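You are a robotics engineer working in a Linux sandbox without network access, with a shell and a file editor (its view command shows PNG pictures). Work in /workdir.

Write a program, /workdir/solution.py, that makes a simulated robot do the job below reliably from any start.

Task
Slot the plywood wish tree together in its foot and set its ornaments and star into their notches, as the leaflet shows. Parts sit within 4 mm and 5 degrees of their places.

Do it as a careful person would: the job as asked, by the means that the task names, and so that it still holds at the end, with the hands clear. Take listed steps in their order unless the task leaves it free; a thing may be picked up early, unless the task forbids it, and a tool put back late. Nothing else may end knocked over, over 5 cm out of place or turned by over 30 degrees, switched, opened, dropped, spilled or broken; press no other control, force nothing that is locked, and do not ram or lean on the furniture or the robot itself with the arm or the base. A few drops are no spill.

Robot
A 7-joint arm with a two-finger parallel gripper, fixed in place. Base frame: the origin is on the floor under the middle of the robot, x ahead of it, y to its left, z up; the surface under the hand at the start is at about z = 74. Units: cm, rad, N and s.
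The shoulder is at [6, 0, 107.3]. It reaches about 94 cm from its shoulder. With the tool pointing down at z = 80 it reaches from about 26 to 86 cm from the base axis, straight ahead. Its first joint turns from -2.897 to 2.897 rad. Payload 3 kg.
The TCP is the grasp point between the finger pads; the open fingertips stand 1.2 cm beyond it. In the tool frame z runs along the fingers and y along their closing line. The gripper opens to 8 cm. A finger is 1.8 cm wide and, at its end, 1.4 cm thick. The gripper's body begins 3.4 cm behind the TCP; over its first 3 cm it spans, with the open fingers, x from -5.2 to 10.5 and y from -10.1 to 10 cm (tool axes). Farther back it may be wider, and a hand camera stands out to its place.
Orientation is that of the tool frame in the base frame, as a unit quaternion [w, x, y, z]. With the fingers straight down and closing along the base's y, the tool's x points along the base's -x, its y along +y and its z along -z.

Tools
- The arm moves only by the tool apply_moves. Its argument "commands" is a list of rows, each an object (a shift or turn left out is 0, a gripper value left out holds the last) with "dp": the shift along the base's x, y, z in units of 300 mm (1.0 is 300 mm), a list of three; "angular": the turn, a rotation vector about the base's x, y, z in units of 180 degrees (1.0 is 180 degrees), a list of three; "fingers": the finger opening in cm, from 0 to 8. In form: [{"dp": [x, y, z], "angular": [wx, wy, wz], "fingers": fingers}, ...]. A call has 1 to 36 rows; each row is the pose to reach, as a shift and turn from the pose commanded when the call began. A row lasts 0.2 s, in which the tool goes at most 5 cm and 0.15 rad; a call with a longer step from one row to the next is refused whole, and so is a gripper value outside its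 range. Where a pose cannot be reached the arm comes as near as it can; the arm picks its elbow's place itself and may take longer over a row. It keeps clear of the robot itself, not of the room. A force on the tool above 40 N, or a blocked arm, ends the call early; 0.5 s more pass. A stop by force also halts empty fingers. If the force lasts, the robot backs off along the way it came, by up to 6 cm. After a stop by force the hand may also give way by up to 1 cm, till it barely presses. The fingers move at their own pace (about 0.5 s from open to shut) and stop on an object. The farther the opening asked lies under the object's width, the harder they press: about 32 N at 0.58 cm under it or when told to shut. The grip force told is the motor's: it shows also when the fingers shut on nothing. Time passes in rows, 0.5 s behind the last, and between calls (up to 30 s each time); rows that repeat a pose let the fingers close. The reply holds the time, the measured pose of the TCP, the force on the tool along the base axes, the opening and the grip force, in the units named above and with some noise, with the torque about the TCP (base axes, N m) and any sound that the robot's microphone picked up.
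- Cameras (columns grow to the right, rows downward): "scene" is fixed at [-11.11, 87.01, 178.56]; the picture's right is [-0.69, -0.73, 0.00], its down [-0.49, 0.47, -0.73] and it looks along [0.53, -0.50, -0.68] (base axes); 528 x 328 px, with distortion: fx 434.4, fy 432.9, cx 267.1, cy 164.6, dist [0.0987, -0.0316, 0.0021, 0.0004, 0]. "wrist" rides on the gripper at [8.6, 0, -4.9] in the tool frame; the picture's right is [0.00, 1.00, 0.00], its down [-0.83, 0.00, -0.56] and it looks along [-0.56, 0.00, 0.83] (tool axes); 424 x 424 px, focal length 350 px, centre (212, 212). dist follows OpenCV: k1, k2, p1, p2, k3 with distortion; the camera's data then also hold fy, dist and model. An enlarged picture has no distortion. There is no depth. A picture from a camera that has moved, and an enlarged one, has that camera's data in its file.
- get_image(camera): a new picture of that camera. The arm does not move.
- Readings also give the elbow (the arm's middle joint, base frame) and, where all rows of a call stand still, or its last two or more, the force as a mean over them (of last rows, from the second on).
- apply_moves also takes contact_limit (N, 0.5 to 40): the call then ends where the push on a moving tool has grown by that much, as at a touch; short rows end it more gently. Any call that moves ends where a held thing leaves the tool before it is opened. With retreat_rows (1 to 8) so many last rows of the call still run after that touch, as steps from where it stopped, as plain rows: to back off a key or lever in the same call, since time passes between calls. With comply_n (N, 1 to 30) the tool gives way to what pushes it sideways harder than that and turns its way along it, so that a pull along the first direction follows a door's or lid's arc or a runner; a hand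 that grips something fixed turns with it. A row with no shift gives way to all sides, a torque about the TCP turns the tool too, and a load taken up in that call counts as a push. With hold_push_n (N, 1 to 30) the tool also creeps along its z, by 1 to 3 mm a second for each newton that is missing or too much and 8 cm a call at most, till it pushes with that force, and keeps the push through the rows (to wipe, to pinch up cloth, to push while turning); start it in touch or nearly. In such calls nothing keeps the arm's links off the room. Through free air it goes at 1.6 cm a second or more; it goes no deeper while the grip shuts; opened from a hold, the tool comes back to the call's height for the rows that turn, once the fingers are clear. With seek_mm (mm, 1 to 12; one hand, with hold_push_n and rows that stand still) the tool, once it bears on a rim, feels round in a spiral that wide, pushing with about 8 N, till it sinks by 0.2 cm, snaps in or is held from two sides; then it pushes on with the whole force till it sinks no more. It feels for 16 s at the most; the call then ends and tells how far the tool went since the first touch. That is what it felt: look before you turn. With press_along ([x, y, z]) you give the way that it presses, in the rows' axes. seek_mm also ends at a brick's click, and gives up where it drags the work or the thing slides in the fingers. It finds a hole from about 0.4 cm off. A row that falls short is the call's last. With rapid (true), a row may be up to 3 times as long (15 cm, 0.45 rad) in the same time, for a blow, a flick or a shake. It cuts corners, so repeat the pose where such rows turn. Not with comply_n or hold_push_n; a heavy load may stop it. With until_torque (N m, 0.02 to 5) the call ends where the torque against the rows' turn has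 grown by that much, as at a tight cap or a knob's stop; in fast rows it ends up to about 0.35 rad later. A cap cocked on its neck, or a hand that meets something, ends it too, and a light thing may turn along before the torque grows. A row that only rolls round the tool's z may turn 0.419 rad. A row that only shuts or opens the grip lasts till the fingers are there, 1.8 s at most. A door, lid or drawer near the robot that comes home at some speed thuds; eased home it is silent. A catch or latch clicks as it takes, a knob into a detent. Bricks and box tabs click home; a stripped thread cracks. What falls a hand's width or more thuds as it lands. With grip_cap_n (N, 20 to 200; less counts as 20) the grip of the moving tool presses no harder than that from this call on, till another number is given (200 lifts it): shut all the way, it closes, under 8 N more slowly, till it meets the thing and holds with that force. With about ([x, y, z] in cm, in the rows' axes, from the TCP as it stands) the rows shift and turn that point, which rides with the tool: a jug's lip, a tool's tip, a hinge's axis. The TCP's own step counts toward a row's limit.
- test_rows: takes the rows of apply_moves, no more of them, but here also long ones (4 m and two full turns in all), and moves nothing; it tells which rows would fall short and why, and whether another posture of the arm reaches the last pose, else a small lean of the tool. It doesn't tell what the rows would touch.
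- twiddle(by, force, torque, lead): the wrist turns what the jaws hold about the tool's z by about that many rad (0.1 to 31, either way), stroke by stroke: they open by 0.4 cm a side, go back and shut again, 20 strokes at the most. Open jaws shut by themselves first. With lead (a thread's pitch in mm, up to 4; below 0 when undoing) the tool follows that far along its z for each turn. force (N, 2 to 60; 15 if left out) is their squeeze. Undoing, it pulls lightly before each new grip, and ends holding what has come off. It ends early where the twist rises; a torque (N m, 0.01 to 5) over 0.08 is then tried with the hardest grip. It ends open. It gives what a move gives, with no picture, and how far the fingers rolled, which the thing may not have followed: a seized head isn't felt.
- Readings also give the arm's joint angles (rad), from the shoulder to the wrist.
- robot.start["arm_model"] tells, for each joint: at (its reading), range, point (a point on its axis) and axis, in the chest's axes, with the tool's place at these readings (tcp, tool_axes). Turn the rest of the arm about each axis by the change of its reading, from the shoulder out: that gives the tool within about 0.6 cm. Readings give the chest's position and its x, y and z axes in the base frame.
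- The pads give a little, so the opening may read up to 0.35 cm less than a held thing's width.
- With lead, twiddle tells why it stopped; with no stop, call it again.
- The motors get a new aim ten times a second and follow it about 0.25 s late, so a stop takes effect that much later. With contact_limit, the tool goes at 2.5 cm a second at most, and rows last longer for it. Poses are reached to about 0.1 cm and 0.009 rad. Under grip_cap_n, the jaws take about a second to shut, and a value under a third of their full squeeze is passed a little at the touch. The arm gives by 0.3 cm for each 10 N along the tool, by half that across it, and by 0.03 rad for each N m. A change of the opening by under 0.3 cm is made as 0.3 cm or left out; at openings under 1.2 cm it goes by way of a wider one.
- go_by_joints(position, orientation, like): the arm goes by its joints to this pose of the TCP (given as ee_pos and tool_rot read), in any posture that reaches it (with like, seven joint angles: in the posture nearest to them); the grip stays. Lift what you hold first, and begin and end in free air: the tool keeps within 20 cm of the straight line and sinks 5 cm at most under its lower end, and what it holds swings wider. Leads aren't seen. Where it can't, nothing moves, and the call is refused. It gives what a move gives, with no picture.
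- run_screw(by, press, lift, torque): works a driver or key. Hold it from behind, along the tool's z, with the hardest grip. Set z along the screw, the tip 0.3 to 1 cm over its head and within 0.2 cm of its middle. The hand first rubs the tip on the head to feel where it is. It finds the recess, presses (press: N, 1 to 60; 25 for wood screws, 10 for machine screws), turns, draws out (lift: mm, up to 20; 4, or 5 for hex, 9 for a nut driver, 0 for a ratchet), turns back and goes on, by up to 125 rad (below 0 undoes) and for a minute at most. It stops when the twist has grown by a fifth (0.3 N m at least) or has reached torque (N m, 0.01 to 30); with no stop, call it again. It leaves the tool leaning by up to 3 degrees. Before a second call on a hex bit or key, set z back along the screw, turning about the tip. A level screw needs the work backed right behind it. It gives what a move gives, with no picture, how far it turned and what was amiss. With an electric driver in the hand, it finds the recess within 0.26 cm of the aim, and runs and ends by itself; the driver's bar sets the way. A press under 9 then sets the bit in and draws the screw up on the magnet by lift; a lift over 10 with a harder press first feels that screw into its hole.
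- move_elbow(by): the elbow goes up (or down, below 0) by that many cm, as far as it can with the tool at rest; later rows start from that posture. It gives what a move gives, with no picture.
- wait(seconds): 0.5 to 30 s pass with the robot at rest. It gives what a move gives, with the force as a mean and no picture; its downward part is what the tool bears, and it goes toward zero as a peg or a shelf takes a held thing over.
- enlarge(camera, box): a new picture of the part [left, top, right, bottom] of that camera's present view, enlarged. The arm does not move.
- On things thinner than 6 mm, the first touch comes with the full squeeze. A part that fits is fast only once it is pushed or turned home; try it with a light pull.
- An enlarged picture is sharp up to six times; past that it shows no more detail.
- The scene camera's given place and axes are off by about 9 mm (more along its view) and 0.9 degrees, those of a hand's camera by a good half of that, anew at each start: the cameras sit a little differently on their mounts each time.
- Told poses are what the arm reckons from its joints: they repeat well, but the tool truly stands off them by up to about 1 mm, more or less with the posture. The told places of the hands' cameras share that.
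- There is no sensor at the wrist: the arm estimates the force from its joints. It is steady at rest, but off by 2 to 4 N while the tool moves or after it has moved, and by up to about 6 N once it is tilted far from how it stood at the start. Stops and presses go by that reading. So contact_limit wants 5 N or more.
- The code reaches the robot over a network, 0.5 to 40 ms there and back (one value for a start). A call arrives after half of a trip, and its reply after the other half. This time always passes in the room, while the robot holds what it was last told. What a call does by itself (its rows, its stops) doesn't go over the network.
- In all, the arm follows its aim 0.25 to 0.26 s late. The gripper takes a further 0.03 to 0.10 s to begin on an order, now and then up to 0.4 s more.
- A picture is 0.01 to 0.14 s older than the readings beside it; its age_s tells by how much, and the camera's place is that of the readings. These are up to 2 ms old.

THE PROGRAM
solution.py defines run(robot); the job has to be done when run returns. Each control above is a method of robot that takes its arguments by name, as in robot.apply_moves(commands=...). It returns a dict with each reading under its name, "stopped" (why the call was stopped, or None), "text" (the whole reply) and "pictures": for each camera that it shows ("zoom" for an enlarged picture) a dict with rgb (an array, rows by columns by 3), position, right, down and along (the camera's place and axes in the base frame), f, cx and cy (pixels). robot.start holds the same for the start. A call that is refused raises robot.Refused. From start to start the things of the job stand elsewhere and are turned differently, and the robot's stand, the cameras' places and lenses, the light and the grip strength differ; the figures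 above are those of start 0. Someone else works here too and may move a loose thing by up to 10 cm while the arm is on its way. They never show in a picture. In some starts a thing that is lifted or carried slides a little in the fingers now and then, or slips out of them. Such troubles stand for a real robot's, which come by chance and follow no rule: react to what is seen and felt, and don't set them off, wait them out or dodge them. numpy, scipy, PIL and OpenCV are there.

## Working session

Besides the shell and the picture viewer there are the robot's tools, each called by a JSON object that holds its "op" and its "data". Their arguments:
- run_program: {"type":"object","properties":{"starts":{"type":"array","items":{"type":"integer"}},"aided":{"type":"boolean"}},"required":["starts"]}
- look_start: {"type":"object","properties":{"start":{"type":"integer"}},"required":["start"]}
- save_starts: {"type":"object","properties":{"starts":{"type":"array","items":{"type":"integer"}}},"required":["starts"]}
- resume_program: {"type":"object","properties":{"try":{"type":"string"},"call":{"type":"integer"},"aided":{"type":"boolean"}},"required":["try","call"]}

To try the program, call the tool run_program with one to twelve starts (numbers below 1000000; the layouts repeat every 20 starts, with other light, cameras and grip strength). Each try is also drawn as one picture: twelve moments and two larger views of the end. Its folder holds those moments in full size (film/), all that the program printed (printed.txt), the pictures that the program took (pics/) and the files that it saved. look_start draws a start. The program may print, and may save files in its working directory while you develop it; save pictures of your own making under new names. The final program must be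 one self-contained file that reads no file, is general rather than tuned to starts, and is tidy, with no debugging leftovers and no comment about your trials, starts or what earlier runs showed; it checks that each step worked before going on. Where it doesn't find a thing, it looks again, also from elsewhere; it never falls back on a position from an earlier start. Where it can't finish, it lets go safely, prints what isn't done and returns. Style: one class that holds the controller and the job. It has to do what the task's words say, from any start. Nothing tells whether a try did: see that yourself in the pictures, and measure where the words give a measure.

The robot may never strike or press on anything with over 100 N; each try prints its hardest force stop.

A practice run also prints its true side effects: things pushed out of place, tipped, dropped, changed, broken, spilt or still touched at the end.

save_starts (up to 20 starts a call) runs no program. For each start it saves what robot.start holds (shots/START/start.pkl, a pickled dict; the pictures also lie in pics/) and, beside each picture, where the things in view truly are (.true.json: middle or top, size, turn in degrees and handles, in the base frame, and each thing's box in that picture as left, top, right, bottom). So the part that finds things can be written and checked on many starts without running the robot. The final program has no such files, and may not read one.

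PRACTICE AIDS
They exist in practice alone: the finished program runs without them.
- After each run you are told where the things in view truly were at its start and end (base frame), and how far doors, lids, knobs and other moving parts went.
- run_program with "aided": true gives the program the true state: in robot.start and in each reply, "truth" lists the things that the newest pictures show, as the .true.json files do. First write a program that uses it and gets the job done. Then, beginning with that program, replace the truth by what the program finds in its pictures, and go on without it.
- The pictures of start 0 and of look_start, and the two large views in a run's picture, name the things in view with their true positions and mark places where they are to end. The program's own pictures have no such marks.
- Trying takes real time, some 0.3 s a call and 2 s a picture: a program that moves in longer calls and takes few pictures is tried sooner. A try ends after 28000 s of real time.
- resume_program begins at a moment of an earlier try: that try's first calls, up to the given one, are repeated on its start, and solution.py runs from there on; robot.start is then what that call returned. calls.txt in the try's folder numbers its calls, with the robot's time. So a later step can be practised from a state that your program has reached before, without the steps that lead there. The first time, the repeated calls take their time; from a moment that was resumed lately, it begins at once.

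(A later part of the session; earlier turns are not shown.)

View /workdir/runs/044_start300/film.png

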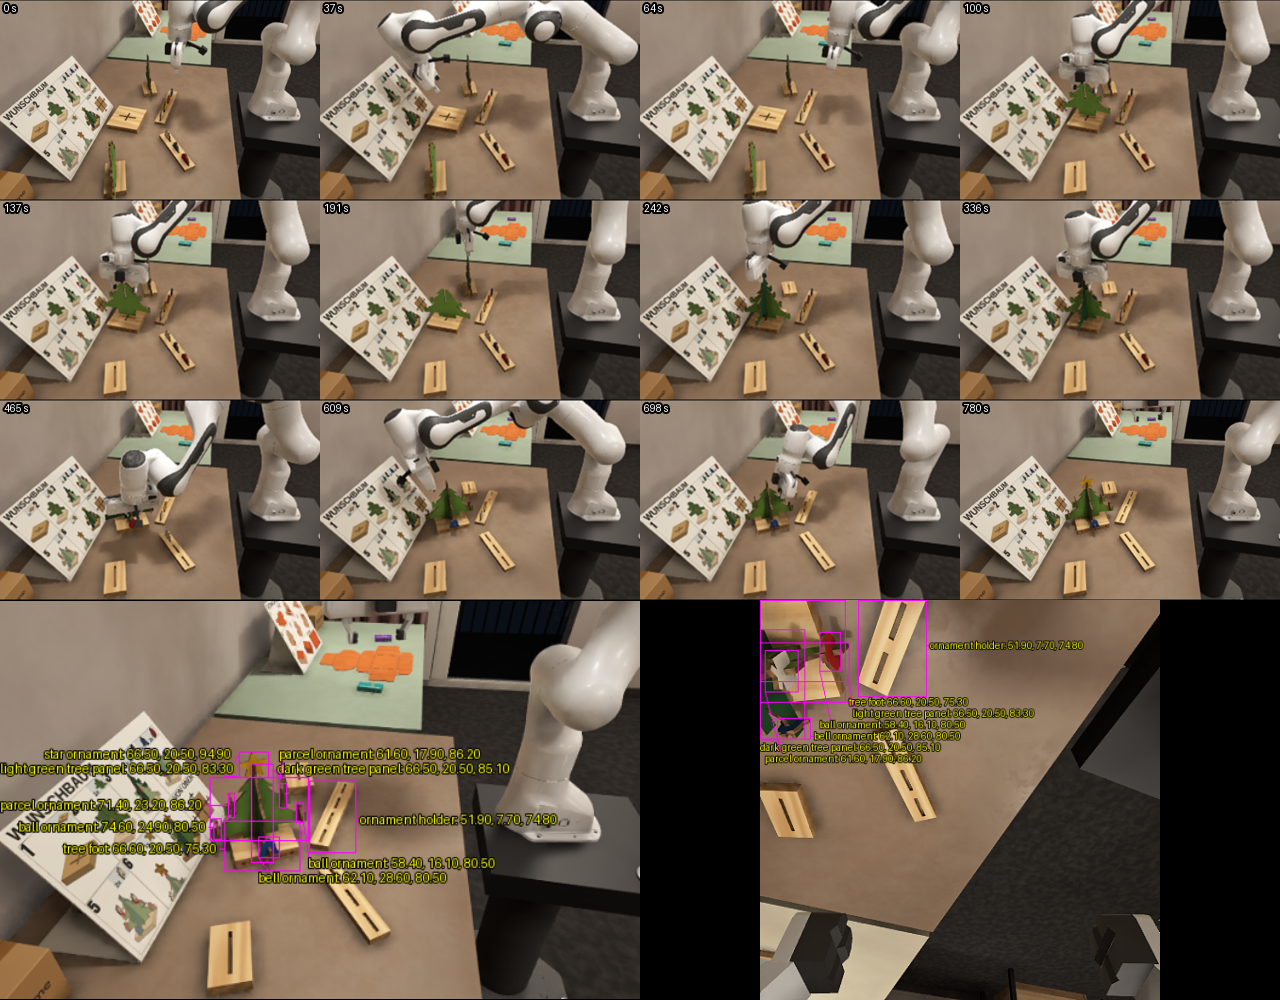

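```bash
cd /workdir && ls runs/044_start300 && ls runs/044_start300/pics | tail -12 && cmp solution.py /tmp/final_a.py && echo same
```

```text
calls.txt
film
film.png
pics
printed.txt
solution.py
592_zoom.json
592_zoom.png
593_zoom.json
593_zoom.png
594_zoom.json
594_zoom.png
610_zoom.json
610_zoom.png
618_zoom.json
618_zoom.png
619_zoom.json
619_zoom.png
same
```

```bash
cd /workdir && python3 - <<'E'
import glob,cv2,numpy as np
fs=sorted(glob.glob('runs/044_start300/pics/*.png'))[-24:]
ims=[]
for f in fs:
    im=cv2.resize(cv2.imread(f),(260,260)); cv2.putText(im,f.split('/')[-1][:3],(3,14),0,.5,(0,255,255),1); ims.append(im)
cv2.imwrite('dev/m.png',np.vstack([np.hstack(ims[k:k+6]) for k in range(0,24,6)]))
# end poses against the seats: foot (x,y,yaw), then (kind,x,y,z,yaw)
R={300:"66.6 20.5 -151|l 66.5 20.5 83.3 -151|d 66.5 20.5 85.1 119|a 58.4 16.1 80.5 119|e 62.1 28.6 80.5 29|p 71.4 23.2 86.2 -61|p 61.6 17.9 86.2 -61|s 66.5 20.5 94.9 29|a 74.6 24.9 80.5 -61",
301:"52.7 24.9 -22|l 52.7 24.9 83.3 158|d 52.7 24.9 85.1 -111|a 44.2 28.4 80.5 -112|e 49.4 16.3 80.5 -21|p 57.9 22.8 86.2 68|p 47.5 27.0 86.2 68|s 52.7 24.9 94.9 -22|a 61.2 21.4 80.5 -112|e 56.0 33.5 80.5 -21",
302:"71.5 15.2 -33|l 71.5 15.2 83.3 147|d 71.5 15.2 85.1 -123|a 63.9 20.3 80.5 56|e 76.6 22.9 80.5 -33|p 76.2 12.1 86.2 -124|p 66.9 18.3 86.2 56|s 71.5 15.2 94.9 -34|a 79.2 10.1 80.5 -124|e 66.4 7.5 80.5 147",
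303:"69.6 11.4 -76|l 69.7 11.3 83.3 104|d 69.7 11.4 85.1 13|a 71.8 2.4 80.5 -168|e 78.7 13.4 80.5 -77|p 70.9 5.9 86.2 14|p 68.4 16.8 86.2 13|s 69.7 11.3 94.9 -77|a 67.4 20.2 80.5 14|e 60.7 9.3 80.5 103",
304:"42.0 67.2 141|l 42.0 67.2 83.3 142|d 42.0 67.2 85.1 51|a 49.2 61.5 80.5 52|e 47.8 74.3 80.5 142|p 46.4 63.8 86.2 -129|p 37.6 70.6 86.2 52|s 42.0 67.2 94.9 -39|a 34.7 72.9 80.5 52|e 36.3 60.0 80.5 141",
305:"71.9 11.8 -41|l 71.9 11.8 83.3 139|d 71.9 11.8 85.1 48|a 78.8 5.8 80.5 49|e 78.0 18.6 80.5 -42|p 67.6 15.4 86.2 49|p 76.1 8.1 86.2 -131|s 71.9 11.8 94.9 -41|a 64.9 17.7 80.5 49|e 65.7 5.0 80.5 138",
306:"50.7 25.5 138|l 50.6 25.5 83.3 -42|d 50.7 25.5 85.1 -131|a 57.4 19.3 80.5 48|e 44.7 18.6 80.5 -41|p 46.5 29.2 86.2 -132|p 54.8 21.7 86.2 -132|s 50.7 25.5 94.9 -43|a 43.8 31.7 80.5 48|e 56.7 32.5 80.5 -41",
307:"70.3 33.0 132|l 70.3 32.9 83.3 131|d 70.3 33.0 85.2 -138|a 64.3 39.8 80.5 -139|e 77.2 39.2 80.6 131|p 74.0 28.7 86.2 41|p 66.7 37.1 86.2 41|s 70.4 32.9 94.9 -49|a 76.4 26.0 80.5 -139|e 63.5 26.8 80.5 132",
308:"37.5 64.8 -51|l 37.5 64.8 83.3 -50|d 37.5 64.9 85.1 39|a 43.3 57.8 80.5 40|e 30.4 59.1 80.5 -51|p 33.9 69.1 86.2 -141|p 41.0 60.5 86.2 -140|s 37.5 64.8 94.9 -50|a 31.6 71.9 80.5 40|e 44.7 70.7 80.5 -51",
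309:"45.5 65.5 133|l 45.4 65.6 83.3 134|d 45.5 65.6 85.2 43|a 51.8 59.0 80.5 44|e 52.2 71.8 80.6 133|p 41.6 69.6 86.2 -136|p 49.3 61.6 86.2 -136|s 45.4 65.6 94.9 -46|a 39.1 72.2 80.5 45|e 38.8 59.2 80.5 133",
310:"48.3 62.0 178|l 48.2 62.0 83.3 177|d 48.3 62.0 85.1 -92|a 39.1 62.5 80.5 -93|e 48.6 71.3 80.5 179|p 53.8 61.7 86.2 -93|p 42.7 62.3 86.2 87|s 48.2 62.1 94.9 -3|a 57.4 61.5 80.5 87|e 48.0 52.9 80.5 -2",
311:"50.7 44.8 52|l 50.7 44.8 83.3 -127|d 50.7 44.8 85.1 142|a 56.2 52.2 80.5 143|e 43.5 50.5 80.5 51|p 47.4 40.3 86.2 -37|p 54.1 49.3 86.2 143|s 50.7 44.9 94.9 53|a 45.2 37.5 80.5 -37|e 57.9 39.1 80.5 -128"}
S={'l':(0,0,83.3,0),'d':(0,0,85.1,90),'a':(9.2,0,80.5,90),'e':(0,9.2,80.5,0),'p':(5.6,0,86.2,90),'s':(0,0,94.9,0)}
for n,t in R.items():
    t=t.split('|'); fx,fy,fa=map(float,t[0].split()); c,s=np.cos(np.radians(fa)),np.sin(np.radians(fa)); d=[];a=[]
    for p in t[1:]:
        k,*v=p.split(); x,y,z,w=map(float,v); u=abs(c*(x-fx)+s*(y-fy)); vv=abs(-s*(x-fx)+c*(y-fy))
        d.append(np.linalg.norm(np.subtract((u,vv,z),S[k][:3]))); a.append(abs((w-fa-S[k][3]+90)%180-90))
    print(n,len(d),'parts, worst %.1f mm, %.0f deg'%(10*max(d),max(a)))
E
```

```text
300 8 parts, worst 1.6 mm, 0 deg
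301 9 parts, worst 1.6 mm, 1 deg
302 9 parts, worst 1.5 mm, 1 deg
303 9 parts, worst 2.8 mm, 2 deg
304 9 parts, worst 1.8 mm, 1 deg
305 9 parts, worst 2.2 mm, 1 deg
306 9 parts, worst 2.3 mm, 1 deg
307 9 parts, worst 1.7 mm, 1 deg
308 9 parts, worst 1.5 mm, 1 deg
309 9 parts, worst 2.3 mm, 2 deg
310 9 parts, worst 2.0 mm, 1 deg
311 9 parts, worst 2.2 mm, 1 deg
```

View /workdir/dev/m.png

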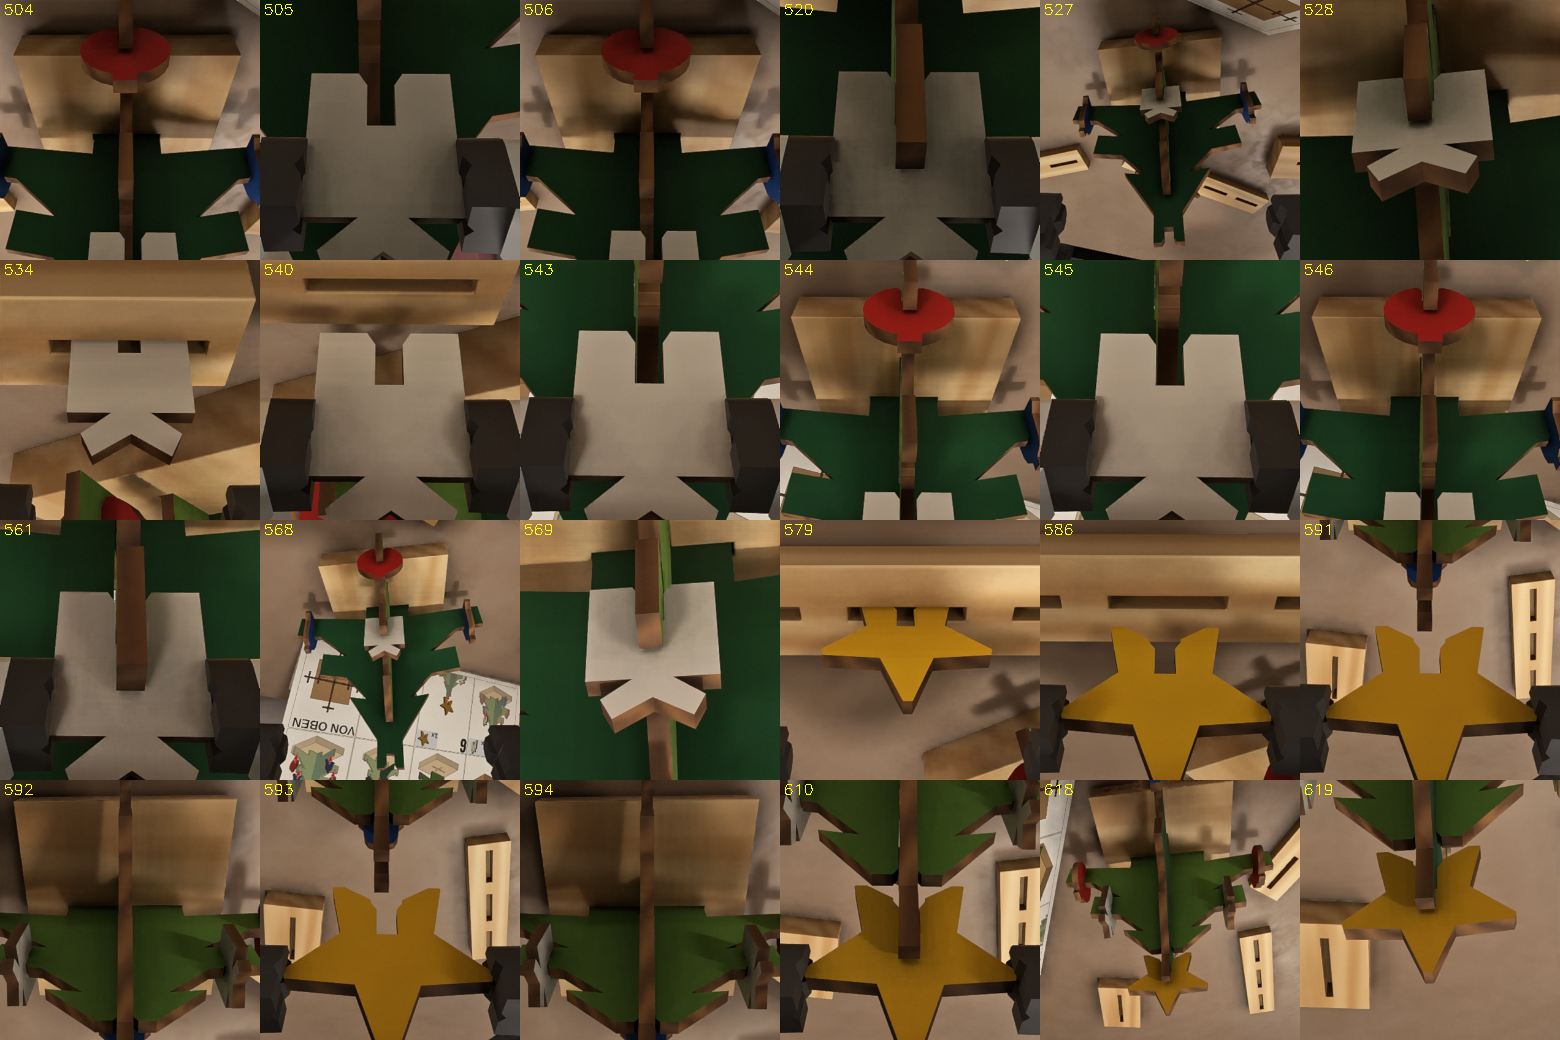

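{"op": "run_program", "data": {"starts": [312,313,314,315,316,317,318,319,423,548,670,794]}}

```text
start 312: the program ran to its end; ended at 909 s after 620 calls; force stops 0; side effects: none; picture: runs/045_start312/film.png
truly, at the start (base frame, cm): tree foot middle [43.9, 67.3, 75.3], turned 10.0 degrees; light green tree panel middle [25.2, 85.3, 83.1], turned -20.0 degrees; dark green tree panel middle [54.9, 48.0, 84.9], turned -66.0 degrees; ball ornament middle [20.8, 65.5, 76.9], turned -33.0 degrees; bell ornament middle [26.3, 61.9, 76.9], turned -33.0 degrees; parcel ornament middle [31.9, 58.3, 76.9], turned -33.0 degrees; parcel ornament middle [42.0, 44.8, 76.9], turned -64.0 degrees; star ornament middle [44.9, 38.8, 77.4], turned -64.0 degrees; ball ornament middle [47.8, 32.9, 76.9], turned -64.0 degrees; bell ornament middle [50.8, 27.0, 76.9], turned -64.0 degrees; ornament holder middle [46.4, 35.9, 74.8], turned -64.0 degrees
truly, at the end (base frame, cm): tree foot middle [48.3, 67.5, 75.3], turned 134.0 degrees; light green tree panel middle [48.2, 67.6, 83.3], turned 134.0 degrees; dark green tree panel middle [48.3, 67.6, 85.2], turned 44.0 degrees; ball ornament middle [54.6, 61.0, 80.5], turned 44.0 degrees; bell ornament middle [55.0, 73.9, 80.6], turned 134.0 degrees; parcel ornament middle [52.1, 63.6, 86.2], turned -136.0 degrees; parcel ornament middle [44.3, 71.6, 86.2], turned 45.0 degrees; star ornament middle [48.2, 67.6, 94.9], turned 134.0 degrees; ball ornament middle [41.8, 74.1, 80.5], turned 44.0 degrees; bell ornament middle [41.6, 61.2, 80.6], turned 134.0 degrees
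setback: the star slipped out of the fingers
the tree is finished

start 313: the program ran to its end; ended at 772 s after 572 calls; force stops 0; side effects: none; picture: runs/045_start313/film.png
truly, at the start (base frame, cm): tree foot middle [73.1, 20.6, 75.3], turned -150.0 degrees; light green tree panel middle [68.7, 49.9, 83.1], turned -101.0 degrees; dark green tree panel middle [67.2, -3.9, 84.9], turned -80.0 degrees; ball ornament middle [57.1, 50.9, 76.9], turned -103.0 degrees; bell ornament middle [55.6, 44.5, 76.9], turned -103.0 degrees; parcel ornament middle [54.2, 38.0, 76.9], turned -103.0 degrees; parcel ornament middle [51.4, 19.3, 76.9], turned -118.0 degrees; star ornament middle [48.3, 13.5, 77.4], turned -118.0 degrees; ball ornament middle [45.1, 7.7, 76.9], turned -118.0 degrees; bell ornament middle [42.0, 1.9, 76.9], turned -118.0 degrees
truly, at the end (base frame, cm): tree foot middle [73.2, 20.9, 75.3], turned -63.0 degrees; light green tree panel middle [73.2, 20.9, 83.3], turned 118.0 degrees; dark green tree panel middle [73.2, 20.9, 85.1], turned 28.0 degrees; ball ornament middle [77.5, 12.8, 80.5], turned 27.0 degrees; bell ornament middle [81.3, 25.3, 80.5], turned 118.0 degrees; parcel ornament middle [75.8, 16.0, 86.2], turned 28.0 degrees; parcel ornament middle [70.5, 25.9, 86.2], turned 28.0 degrees; star ornament middle [73.2, 21.0, 94.9], turned 118.0 degrees; ball ornament middle [68.9, 29.0, 80.5], turned 28.0 degrees; bell ornament middle [65.1, 16.7, 80.5], turned 118.0 degrees; ornament holder middle [46.7, 10.6, 74.8], turned -118.0 degrees
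the tree is finished

start 314: the program ran to its end; ended at 746 s after 552 calls; force stops 0; side effects: none; picture: runs/045_start314/film.png
truly, at the start (base frame, cm): tree foot middle [67.6, 32.1, 75.3], turned 149.0 degrees; light green tree panel middle [70.1, 57.5, 83.1], turned -101.0 degrees; dark green tree panel middle [66.3, 4.7, 84.9], turned -80.0 degrees; ball ornament middle [56.8, 62.6, 76.9], turned -82.0 degrees; bell ornament middle [57.6, 56.1, 76.9], turned -82.0 degrees; parcel ornament middle [58.5, 49.5, 76.9], turned -82.0 degrees; parcel ornament middle [53.6, 11.0, 76.9], turned -88.0 degrees; star ornament middle [53.8, 4.4, 77.4], turned -88.0 degrees; ball ornament middle [54.0, -2.2, 76.9], turned -88.0 degrees; bell ornament middle [54.3, -8.8, 76.9], turned -88.0 degrees; ornament holder middle [53.9, 1.1, 74.8], turned -88.0 degrees; panel holder middle [66.3, 4.7, 75.2], turned -80.0 degrees
truly, at the end (base frame, cm): tree foot middle [67.9, 32.1, 75.3], turned -42.0 degrees; light green tree panel middle [67.9, 32.1, 83.3], turned 138.0 degrees; dark green tree panel middle [67.9, 32.1, 85.1], turned 48.0 degrees; ball ornament middle [74.8, 26.0, 80.5], turned 48.0 degrees; bell ornament middle [74.1, 39.0, 80.5], turned 138.0 degrees; parcel ornament middle [63.8, 35.8, 86.2], turned -132.0 degrees; parcel ornament middle [72.2, 28.4, 86.2], turned -132.0 degrees; star ornament middle [68.0, 32.1, 94.9], turned -41.0 degrees; ball ornament middle [61.1, 38.2, 80.5], turned 49.0 degrees; bell ornament middle [61.8, 25.3, 80.5], turned 138.0 degrees
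setback: the bell slipped out of the fingers
the tree is finished

start 315: the program ran to its end; ended at 944 s after 664 calls; force stops 0; side effects: none; picture: runs/045_start315/film.png
truly, at the start (base frame, cm): tree foot middle [76.0, 25.1, 75.3], turned 96.0 degrees; light green tree panel middle [76.0, 53.8, 83.1], turned -63.0 degrees; dark green tree panel middle [73.0, -1.6, 84.9], turned -60.0 degrees; ball ornament middle [52.5, 48.1, 76.9], turned -56.0 degrees; bell ornament middle [56.2, 42.7, 76.9], turned -56.0 degrees; parcel ornament middle [59.9, 37.2, 76.9], turned -56.0 degrees; parcel ornament middle [53.2, 17.9, 76.9], turned -109.0 degrees; star ornament middle [51.0, 11.7, 77.4], turned -109.0 degrees; ball ornament middle [48.8, 5.5, 76.9], turned -109.0 degrees; bell ornament middle [46.6, -0.8, 76.9], turned -109.0 degrees; ornament holder middle [56.2, 42.7, 74.8], turned -56.0 degrees
truly, at the end (base frame, cm): tree foot middle [76.1, 25.3, 75.3], turned 111.0 degrees; light green tree panel middle [76.2, 25.2, 83.3], turned -68.0 degrees; dark green tree panel middle [76.2, 25.2, 85.1], turned 22.0 degrees; ball ornament middle [72.7, 33.7, 80.5], turned -158.0 degrees; bell ornament middle [67.6, 21.9, 80.5], turned -69.0 degrees; parcel ornament middle [78.2, 20.0, 86.2], turned -158.0 degrees; parcel ornament middle [74.1, 30.4, 86.2], turned 22.0 degrees; star ornament middle [76.2, 25.2, 94.9], turned -68.0 degrees; ball ornament middle [79.6, 16.7, 80.5], turned -158.0 degrees; bell ornament middle [84.7, 28.6, 80.5], turned -69.0 degrees; ornament holder middle [49.9, 8.6, 74.8], turned -109.0 degrees
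setback: the star slipped out of the fingers
the tree is finished

start 316: the program ran to its end; ended at 927 s after 612 calls; force stops 0; side effects: none; picture: runs/045_start316/film.png
truly, at the start (base frame, cm): tree foot middle [64.8, 9.6, 75.3], turned 178.0 degrees; light green tree panel middle [64.2, 41.9, 83.1], turned -122.0 degrees; dark green tree panel middle [80.8, -12.9, 84.9], turned -91.0 degrees; ball ornament middle [42.8, 34.4, 76.9], turned -97.0 degrees; bell ornament middle [42.0, 27.9, 76.9], turned -97.0 degrees; parcel ornament middle [41.1, 21.3, 76.9], turned -97.0 degrees; parcel ornament middle [51.8, 9.4, 76.9], turned -106.0 degrees; star ornament middle [50.0, 3.0, 77.4], turned -106.0 degrees; ball ornament middle [48.2, -3.3, 76.9], turned -106.0 degrees; bell ornament middle [46.4, -9.7, 76.9], turned -106.0 degrees; ornament holder middle [49.1, -0.2, 74.8], turned -106.0 degrees
truly, at the end (base frame, cm): tree foot middle [68.9, 9.5, 75.3], turned 151.0 degrees; light green tree panel middle [68.9, 9.6, 83.3], turned -30.0 degrees; dark green tree panel middle [68.9, 9.6, 85.1], turned -119.0 degrees; ball ornament middle [60.9, 14.1, 80.5], turned 60.0 degrees; bell ornament middle [64.4, 1.5, 80.5], turned 151.0 degrees; parcel ornament middle [73.7, 6.8, 86.2], turned -120.0 degrees; parcel ornament middle [64.1, 12.3, 86.2], turned 60.0 degrees; star ornament middle [68.9, 9.5, 94.9], turned -30.0 degrees; ball ornament middle [76.9, 5.0, 80.5], turned -120.0 degrees; bell ornament middle [73.4, 17.6, 80.5], turned -28.0 degrees; ornament holder middle [49.0, -0.2, 74.8], turned -106.0 degrees
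the tree is finished

start 317: the program ran to its end; ended at 996 s after 676 calls; force stops 0; side effects: none; picture: runs/045_start317/film.png
truly, at the start (base frame, cm): tree foot middle [69.0, 28.7, 75.3], turned -86.0 degrees; light green tree panel middle [64.7, 51.1, 83.1], turned -122.0 degrees; dark green tree panel middle [68.7, -0.5, 84.9], turned -89.0 degrees; ball ornament middle [44.1, 50.2, 76.9], turned -85.0 degrees; bell ornament middle [44.6, 43.6, 76.9], turned -85.0 degrees; parcel ornament middle [45.2, 37.1, 76.9], turned -85.0 degrees; parcel ornament middle [41.9, 21.2, 76.9], turned -95.0 degrees; star ornament middle [41.3, 14.7, 77.4], turned -95.0 degrees; ball ornament middle [40.7, 8.1, 76.9], turned -95.0 degrees; bell ornament middle [40.1, 1.5, 76.9], turned -95.0 degrees; panel holder middle [68.7, -0.5, 75.2], turned -89.0 degrees; ornament holder middle [41.0, 11.4, 74.8], turned -95.0 degrees
truly, at the end (base frame, cm): tree foot middle [67.9, 28.7, 75.3], turned 160.0 degrees; light green tree panel middle [67.9, 28.7, 83.3], turned -20.0 degrees; dark green tree panel middle [67.9, 28.7, 85.1], turned -110.0 degrees; ball ornament middle [59.2, 31.9, 80.5], turned 69.0 degrees; bell ornament middle [64.8, 20.0, 80.5], turned 160.0 degrees; parcel ornament middle [73.2, 26.7, 86.2], turned -110.0 degrees; parcel ornament middle [62.6, 30.6, 86.2], turned 70.0 degrees; star ornament middle [67.9, 28.7, 94.9], turned 160.0 degrees; ball ornament middle [76.5, 25.5, 80.5], turned -111.0 degrees; bell ornament middle [70.9, 37.4, 80.5], turned -19.0 degrees; ornament holder middle [40.9, 11.4, 74.8], turned -95.0 degrees
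setback: the bell slipped out of the fingers
setback: the ball slipped out of the fingers
the tree is finished

start 318: the program ran to its end; ended at 772 s after 548 calls; force stops 0; side effects: none; picture: runs/045_start318/film.png
truly, at the start (base frame, cm): tree foot middle [69.5, 14.8, 75.3], turned -179.0 degrees; light green tree panel middle [73.6, 40.6, 83.1], turned -66.0 degrees; dark green tree panel middle [78.2, -7.6, 84.9], turned -76.0 degrees; ball ornament middle [51.1, 44.4, 76.9], turned -116.0 degrees; bell ornament middle [48.3, 38.5, 76.9], turned -116.0 degrees; parcel ornament middle [45.5, 32.5, 76.9], turned -116.0 degrees; parcel ornament middle [48.2, 17.5, 76.9], turned -78.0 degrees; star ornament middle [49.6, 11.0, 77.4], turned -78.0 degrees; ball ornament middle [50.9, 4.6, 76.9], turned -78.0 degrees; bell ornament middle [52.2, -1.9, 76.9], turned -78.0 degrees; ornament holder middle [50.2, 7.8, 74.8], turned -78.0 degrees; ornament holder middle [48.3, 38.5, 74.8], turned -116.0 degrees
truly, at the end (base frame, cm): tree foot middle [69.5, 14.8, 75.3], turned -75.0 degrees; light green tree panel middle [69.4, 14.9, 83.3], turned 106.0 degrees; dark green tree panel middle [69.4, 14.9, 85.2], turned 15.0 degrees; ball ornament middle [66.9, 23.7, 80.5], turned -164.0 degrees; bell ornament middle [78.3, 17.2, 80.6], turned 105.0 degrees; parcel ornament middle [67.9, 20.2, 86.2], turned -164.0 degrees; parcel ornament middle [71.0, 9.5, 86.2], turned -163.0 degrees; star ornament middle [69.5, 14.9, 94.9], turned -74.0 degrees; ball ornament middle [72.0, 6.1, 80.5], turned -164.0 degrees; bell ornament middle [60.6, 12.5, 80.6], turned 105.0 degrees; ornament holder middle [50.2, 7.8, 74.8], turned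 -78.0 degrees
the tree is finished

start 319: the program ran to its end; ended at 795 s after 595 calls; force stops 0; side effects: none; picture: runs/045_start319/film.png
truly, at the start (base frame, cm): tree foot middle [71.7, 26.1, 75.3], turned 117.0 degrees; light green tree panel middle [72.2, 53.6, 83.1], turned -84.0 degrees; dark green tree panel middle [66.1, 4.0, 84.9], turned -92.0 degrees; ball ornament middle [63.4, 63.0, 76.9], turned -92.0 degrees; bell ornament middle [63.1, 56.4, 76.9], turned -92.0 degrees; parcel ornament middle [62.8, 49.8, 76.9], turned -92.0 degrees; parcel ornament middle [50.2, 22.4, 76.9], turned -86.0 degrees; star ornament middle [50.6, 15.8, 77.4], turned -86.0 degrees; ball ornament middle [51.0, 9.2, 76.9], turned -86.0 degrees; bell ornament middle [51.5, 2.6, 76.9], turned -86.0 degrees
truly, at the end (base frame, cm): tree foot middle [71.7, 26.4, 75.3], turned 148.0 degrees; light green tree panel middle [71.7, 26.4, 83.3], turned -32.0 degrees; dark green tree panel middle [71.6, 26.4, 85.1], turned 59.0 degrees; ball ornament middle [79.4, 21.5, 80.5], turned 58.0 degrees; bell ornament middle [66.8, 18.5, 80.5], turned -31.0 degrees; parcel ornament middle [76.4, 23.4, 86.2], turned 58.0 degrees; parcel ornament middle [66.9, 29.3, 86.2], turned 58.0 degrees; star ornament middle [71.6, 26.3, 94.9], turned -31.0 degrees; ball ornament middle [63.9, 31.3, 80.5], turned 58.0 degrees; bell ornament middle [76.4, 34.2, 80.5], turned -31.0 degrees; ornament holder middle [50.8, 12.5, 74.8], turned -86.0 degrees
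the tree is finished

start 423: the program ran to its end; ended at 955 s after 661 calls; force stops 0; side effects: none; picture: runs/045_start423/film.png
truly, at the start (base frame, cm): tree foot middle [70.2, 11.6, 75.3], turned -179.0 degrees; light green tree panel middle [65.8, 37.7, 83.1], turned -87.0 degrees; dark green tree panel middle [66.6, -11.5, 84.9], turned -93.0 degrees; ball ornament middle [55.8, 47.7, 76.9], turned -120.0 degrees; bell ornament middle [52.5, 42.0, 76.9], turned -120.0 degrees; parcel ornament middle [49.2, 36.3, 76.9], turned -120.0 degrees; parcel ornament middle [53.1, 18.6, 76.9], turned -101.0 degrees; star ornament middle [51.8, 12.1, 77.4], turned -101.0 degrees; ball ornament middle [50.5, 5.7, 76.9], turned -101.0 degrees; bell ornament middle [49.2, -0.8, 76.9], turned -101.0 degrees; ornament holder middle [51.2, 8.9, 74.8], turned -101.0 degrees; panel holder middle [66.6, -11.5, 75.2], turned -93.0 degrees
truly, at the end (base frame, cm): tree foot middle [70.6, 12.2, 75.3], turned -89.0 degrees; light green tree panel middle [70.6, 12.2, 83.3], turned 91.0 degrees; dark green tree panel middle [70.6, 12.2, 85.1], turned 1.0 degrees; ball ornament middle [70.8, 3.0, 80.5], turned -178.0 degrees; bell ornament middle [79.8, 12.3, 80.5], turned -89.0 degrees; parcel ornament middle [70.4, 17.8, 86.2], turned -178.0 degrees; parcel ornament middle [70.7, 6.5, 86.2], turned -178.0 degrees; star ornament middle [70.6, 12.2, 94.9], turned -89.0 degrees; ball ornament middle [70.3, 21.3, 80.5], turned 2.0 degrees; bell ornament middle [61.4, 12.1, 80.5], turned 91.0 degrees; ornament holder middle [51.1, 8.9, 74.8], turned -101.0 degrees
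setback: the fingers did not close on the ball as they should
the tree is finished

start 548: the program ran to its end; ended at 976 s after 706 calls; force stops 0; side effects: none; picture: runs/045_start548/film.png
truly, at the start (base frame, cm): tree foot middle [37.2, 64.7, 75.3], turned -33.0 degrees; light green tree panel middle [23.2, 82.5, 83.1], turned -15.0 degrees; dark green tree panel middle [55.3, 46.1, 84.9], turned -49.0 degrees; ball ornament middle [6.4, 76.5, 76.9], turned -39.0 degrees; bell ornament middle [11.5, 72.4, 76.9], turned -39.0 degrees; parcel ornament middle [16.6, 68.2, 76.9], turned -39.0 degrees; parcel ornament middle [39.9, 47.7, 76.9], turned -47.0 degrees; star ornament middle [44.4, 42.9, 77.4], turned -47.0 degrees; ball ornament middle [49.0, 38.1, 76.9], turned -47.0 degrees; bell ornament middle [53.5, 33.3, 76.9], turned -47.0 degrees; ornament holder middle [46.7, 40.5, 74.8], turned -47.0 degrees
truly, at the end (base frame, cm): tree foot middle [38.4, 64.5, 75.3], turned -48.0 degrees; light green tree panel middle [38.5, 64.5, 83.3], turned -48.0 degrees; dark green tree panel middle [38.5, 64.5, 85.2], turned 42.0 degrees; ball ornament middle [44.7, 57.7, 80.5], turned 42.0 degrees; bell ornament middle [31.6, 58.3, 80.5], turned -49.0 degrees; parcel ornament middle [34.7, 68.5, 86.2], turned -138.0 degrees; parcel ornament middle [42.3, 60.3, 86.2], turned -138.0 degrees; star ornament middle [38.5, 64.5, 94.9], turned -47.0 degrees; ball ornament middle [32.3, 71.2, 80.5], turned 42.0 degrees; bell ornament middle [45.3, 70.6, 80.5], turned -48.0 degrees
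the tree is finished

start 670: the program ran to its end; ended at 1189 s after 766 calls; force stops 0; side effects: none; picture: runs/045_start670/film.png
truly, at the start (base frame, cm): tree foot middle [48.3, 61.7, 75.3], turned -42.0 degrees; light green tree panel middle [31.2, 82.0, 83.1], turned -35.0 degrees; dark green tree panel middle [63.9, 42.9, 84.9], turned -9.0 degrees; ball ornament middle [12.3, 66.0, 76.9], turned -24.0 degrees; bell ornament middle [18.4, 63.3, 76.9], turned -24.0 degrees; parcel ornament middle [24.4, 60.6, 76.9], turned -24.0 degrees; parcel ornament middle [36.5, 42.2, 76.9], turned -24.0 degrees; star ornament middle [42.5, 39.5, 77.4], turned -24.0 degrees; ball ornament middle [48.5, 36.7, 76.9], turned -24.0 degrees; bell ornament middle [54.5, 34.0, 76.9], turned -24.0 degrees; ornament holder middle [45.5, 38.1, 74.8], turned -24.0 degrees
truly, at the end (base frame, cm): tree foot middle [48.3, 61.6, 75.3], turned 112.0 degrees; light green tree panel middle [48.3, 61.6, 83.3], turned 112.0 degrees; dark green tree panel middle [48.4, 61.6, 85.1], turned -159.0 degrees; ball ornament middle [44.9, 70.2, 80.5], turned -158.0 degrees; bell ornament middle [39.8, 58.3, 80.5], turned -69.0 degrees; parcel ornament middle [46.2, 66.8, 86.2], turned 22.0 degrees; parcel ornament middle [50.4, 56.5, 86.2], turned -158.0 degrees; star ornament middle [48.4, 61.7, 94.9], turned -68.0 degrees; ball ornament middle [51.8, 53.1, 80.5], turned 22.0 degrees; bell ornament middle [57.0, 64.9, 80.5], turned 111.0 degrees
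setback: the bell slipped out of the fingers
the tree is finished

start 794: the program ran to its end; ended at 740 s after 543 calls; force stops 0; side effects: none; picture: runs/045_start794/film.png
truly, at the start (base frame, cm): tree foot middle [67.6, 32.1, 75.3], turned 149.0 degrees; light green tree panel middle [70.1, 57.5, 83.1], turned -101.0 degrees; dark green tree panel middle [66.3, 4.7, 84.9], turned -80.0 degrees; ball ornament middle [56.8, 62.6, 76.9], turned -82.0 degrees; bell ornament middle [57.6, 56.1, 76.9], turned -82.0 degrees; parcel ornament middle [58.5, 49.5, 76.9], turned -82.0 degrees; parcel ornament middle [53.6, 11.0, 76.9], turned -88.0 degrees; star ornament middle [53.8, 4.4, 77.4], turned -88.0 degrees; ball ornament middle [54.0, -2.2, 76.9], turned -88.0 degrees; bell ornament middle [54.3, -8.8, 76.9], turned -88.0 degrees; ornament holder middle [57.6, 56.1, 74.8], turned -82.0 degrees
truly, at the end (base frame, cm): tree foot middle [67.6, 32.3, 75.3], turned -41.0 degrees; light green tree panel middle [67.5, 32.4, 83.3], turned 140.0 degrees; dark green tree panel middle [67.6, 32.4, 85.2], turned 49.0 degrees; ball ornament middle [74.5, 26.5, 80.5], turned 50.0 degrees; bell ornament middle [73.6, 39.3, 80.6], turned 139.0 degrees; parcel ornament middle [63.3, 36.0, 86.2], turned -130.0 degrees; parcel ornament middle [71.8, 28.8, 86.2], turned -130.0 degrees; star ornament middle [67.6, 32.5, 94.9], turned -40.0 degrees; ball ornament middle [60.5, 38.3, 80.5], turned 50.0 degrees; bell ornament middle [61.6, 25.4, 80.6], turned 140.0 degrees
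the tree is finished
```

```bash
cd /workdir && python3 - <<'E'
import numpy as np
R={312:"48.3 67.5 134|l 48.2 67.6 83.3 134|d 48.3 67.6 85.2 44|a 54.6 61.0 80.5 44|e 55.0 73.9 80.6 134|p 52.1 63.6 86.2 -136|p 44.3 71.6 86.2 45|s 48.2 67.6 94.9 134|a 41.8 74.1 80.5 44|e 41.6 61.2 80.6 134",
313:"73.2 20.9 -63|l 73.2 20.9 83.3 118|d 73.2 20.9 85.1 28|a 77.5 12.8 80.5 27|e 81.3 25.3 80.5 118|p 75.8 16.0 86.2 28|p 70.5 25.9 86.2 28|s 73.2 21.0 94.9 118|a 68.9 29.0 80.5 28|e 65.1 16.7 80.5 118",
314:"67.9 32.1 -42|l 67.9 32.1 83.3 138|d 67.9 32.1 85.1 48|a 74.8 26.0 80.5 48|e 74.1 39.0 80.5 138|p 63.8 35.8 86.2 -132|p 72.2 28.4 86.2 -132|s 68.0 32.1 94.9 -41|a 61.1 38.2 80.5 49|e 61.8 25.3 80.5 138",
315:"76.1 25.3 111|l 76.2 25.2 83.3 -68|d 76.2 25.2 85.1 22|a 72.7 33.7 80.5 -158|e 67.6 21.9 80.5 -69|p 78.2 20.0 86.2 -158|p 74.1 30.4 86.2 22|s 76.2 25.2 94.9 -68|a 79.6 16.7 80.5 -158|e 84.7 28.6 80.5 -69",
316:"68.9 9.5 151|l 68.9 9.6 83.3 -30|d 68.9 9.6 85.1 -119|a 60.9 14.1 80.5 60|e 64.4 1.5 80.5 151|p 73.7 6.8 86.2 -120|p 64.1 12.3 86.2 60|s 68.9 9.5 94.9 -30|a 76.9 5.0 80.5 -120|e 73.4 17.6 80.5 -28",
317:"67.9 28.7 160|l 67.9 28.7 83.3 -20|d 67.9 28.7 85.1 -110|a 59.2 31.9 80.5 69|e 64.8 20.0 80.5 160|p 73.2 26.7 86.2 -110|p 62.6 30.6 86.2 70|s 67.9 28.7 94.9 160|a 76.5 25.5 80.5 -111|e 70.9 37.4 80.5 -19",
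318:"69.5 14.8 -75|l 69.4 14.9 83.3 106|d 69.4 14.9 85.2 15|a 66.9 23.7 80.5 -164|e 78.3 17.2 80.6 105|p 67.9 20.2 86.2 -164|p 71.0 9.5 86.2 -163|s 69.5 14.9 94.9 -74|a 72.0 6.1 80.5 -164|e 60.6 12.5 80.6 105",
319:"71.7 26.4 148|l 71.7 26.4 83.3 -32|d 71.6 26.4 85.1 59|a 79.4 21.5 80.5 58|e 66.8 18.5 80.5 -31|p 76.4 23.4 86.2 58|p 66.9 29.3 86.2 58|s 71.6 26.3 94.9 -31|a 63.9 31.3 80.5 58|e 76.4 34.2 80.5 -31",
423:"70.6 12.2 -89|l 70.6 12.2 83.3 91|d 70.6 12.2 85.1 1|a 70.8 3.0 80.5 -178|e 79.8 12.3 80.5 -89|p 70.4 17.8 86.2 -178|p 70.7 6.5 86.2 -178|s 70.6 12.2 94.9 -89|a 70.3 21.3 80.5 2|e 61.4 12.1 80.5 91",
548:"38.4 64.5 -48|l 38.5 64.5 83.3 -48|d 38.5 64.5 85.2 42|a 44.7 57.7 80.5 42|e 31.6 58.3 80.5 -49|p 34.7 68.5 86.2 -138|p 42.3 60.3 86.2 -138|s 38.5 64.5 94.9 -47|a 32.3 71.2 80.5 42|e 45.3 70.6 80.5 -48",
670:"48.3 61.6 112|l 48.3 61.6 83.3 112|d 48.4 61.6 85.1 -159|a 44.9 70.2 80.5 -158|e 39.8 58.3 80.5 -69|p 46.2 66.8 86.2 22|p 50.4 56.5 86.2 -158|s 48.4 61.7 94.9 -68|a 51.8 53.1 80.5 22|e 57.0 64.9 80.5 111",
794:"67.6 32.3 -41|l 67.5 32.4 83.3 140|d 67.6 32.4 85.2 49|a 74.5 26.5 80.5 50|e 73.6 39.3 80.6 139|p 63.3 36.0 86.2 -130|p 71.8 28.8 86.2 -130|s 67.6 32.5 94.9 -40|a 60.5 38.3 80.5 50|e 61.6 25.4 80.6 140"}
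S={'l':(0,0,83.3,0),'d':(0,0,85.1,90),'a':(9.2,0,80.5,90),'e':(0,9.2,80.5,0),'p':(5.6,0,86.2,90),'s':(0,0,94.9,0)}
for n,t in R.items():
    t=t.split('|'); fx,fy,fa=map(float,t[0].split()); c,s=np.cos(np.radians(fa)),np.sin(np.radians(fa)); d=[];a=[]
    for p in t[1:]:
        k,*v=p.split(); x,y,z,w=map(float,v); u=abs(c*(x-fx)+s*(y-fy)); vv=abs(-s*(x-fx)+c*(y-fy))
        d.append(np.linalg.norm(np.subtract((u,vv,z),S[k][:3]))); a.append(abs((w-fa-S[k][3]+90)%180-90))
    print(n,len(d),'parts, worst %.1f mm, %.0f deg'%(10*max(d),max(a)))
E
cat runs/04[45]_*/printed.txt | sort | uniq -c; grep -l slipped runs/04[45]_*/printed.txt | wc -l; cmp solution.py runs/045_start794/solution.py && echo "solution.py is the file that ran"; grep -n -i "truth\|debug\|trial run\|start [0-9]\|TODO\|open(" solution.py; grep -c "^class " solution.py
```

```text
312 9 parts, worst 1.6 mm, 1 deg
313 9 parts, worst 2.4 mm, 1 deg
314 9 parts, worst 1.5 mm, 1 deg
315 9 parts, worst 2.2 mm, 1 deg
316 9 parts, worst 1.5 mm, 1 deg
317 9 parts, worst 1.6 mm, 1 deg
318 9 parts, worst 2.2 mm, 2 deg
319 9 parts, worst 1.8 mm, 1 deg
423 9 parts, worst 1.7 mm, 1 deg
548 9 parts, worst 1.7 mm, 1 deg
670 9 parts, worst 2.2 mm, 1 deg
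794 9 parts, worst 2.4 mm, 1 deg
      1 setback: the ball does not sit in its place
      2 setback: the ball slipped out of the fingers
      4 setback: the bell slipped out of the fingers
      1 setback: the fingers did not close on the ball as they should
      2 setback: the star slipped out of the fingers
     24 the tree is finished
7
solution.py is the file that ran
2
```

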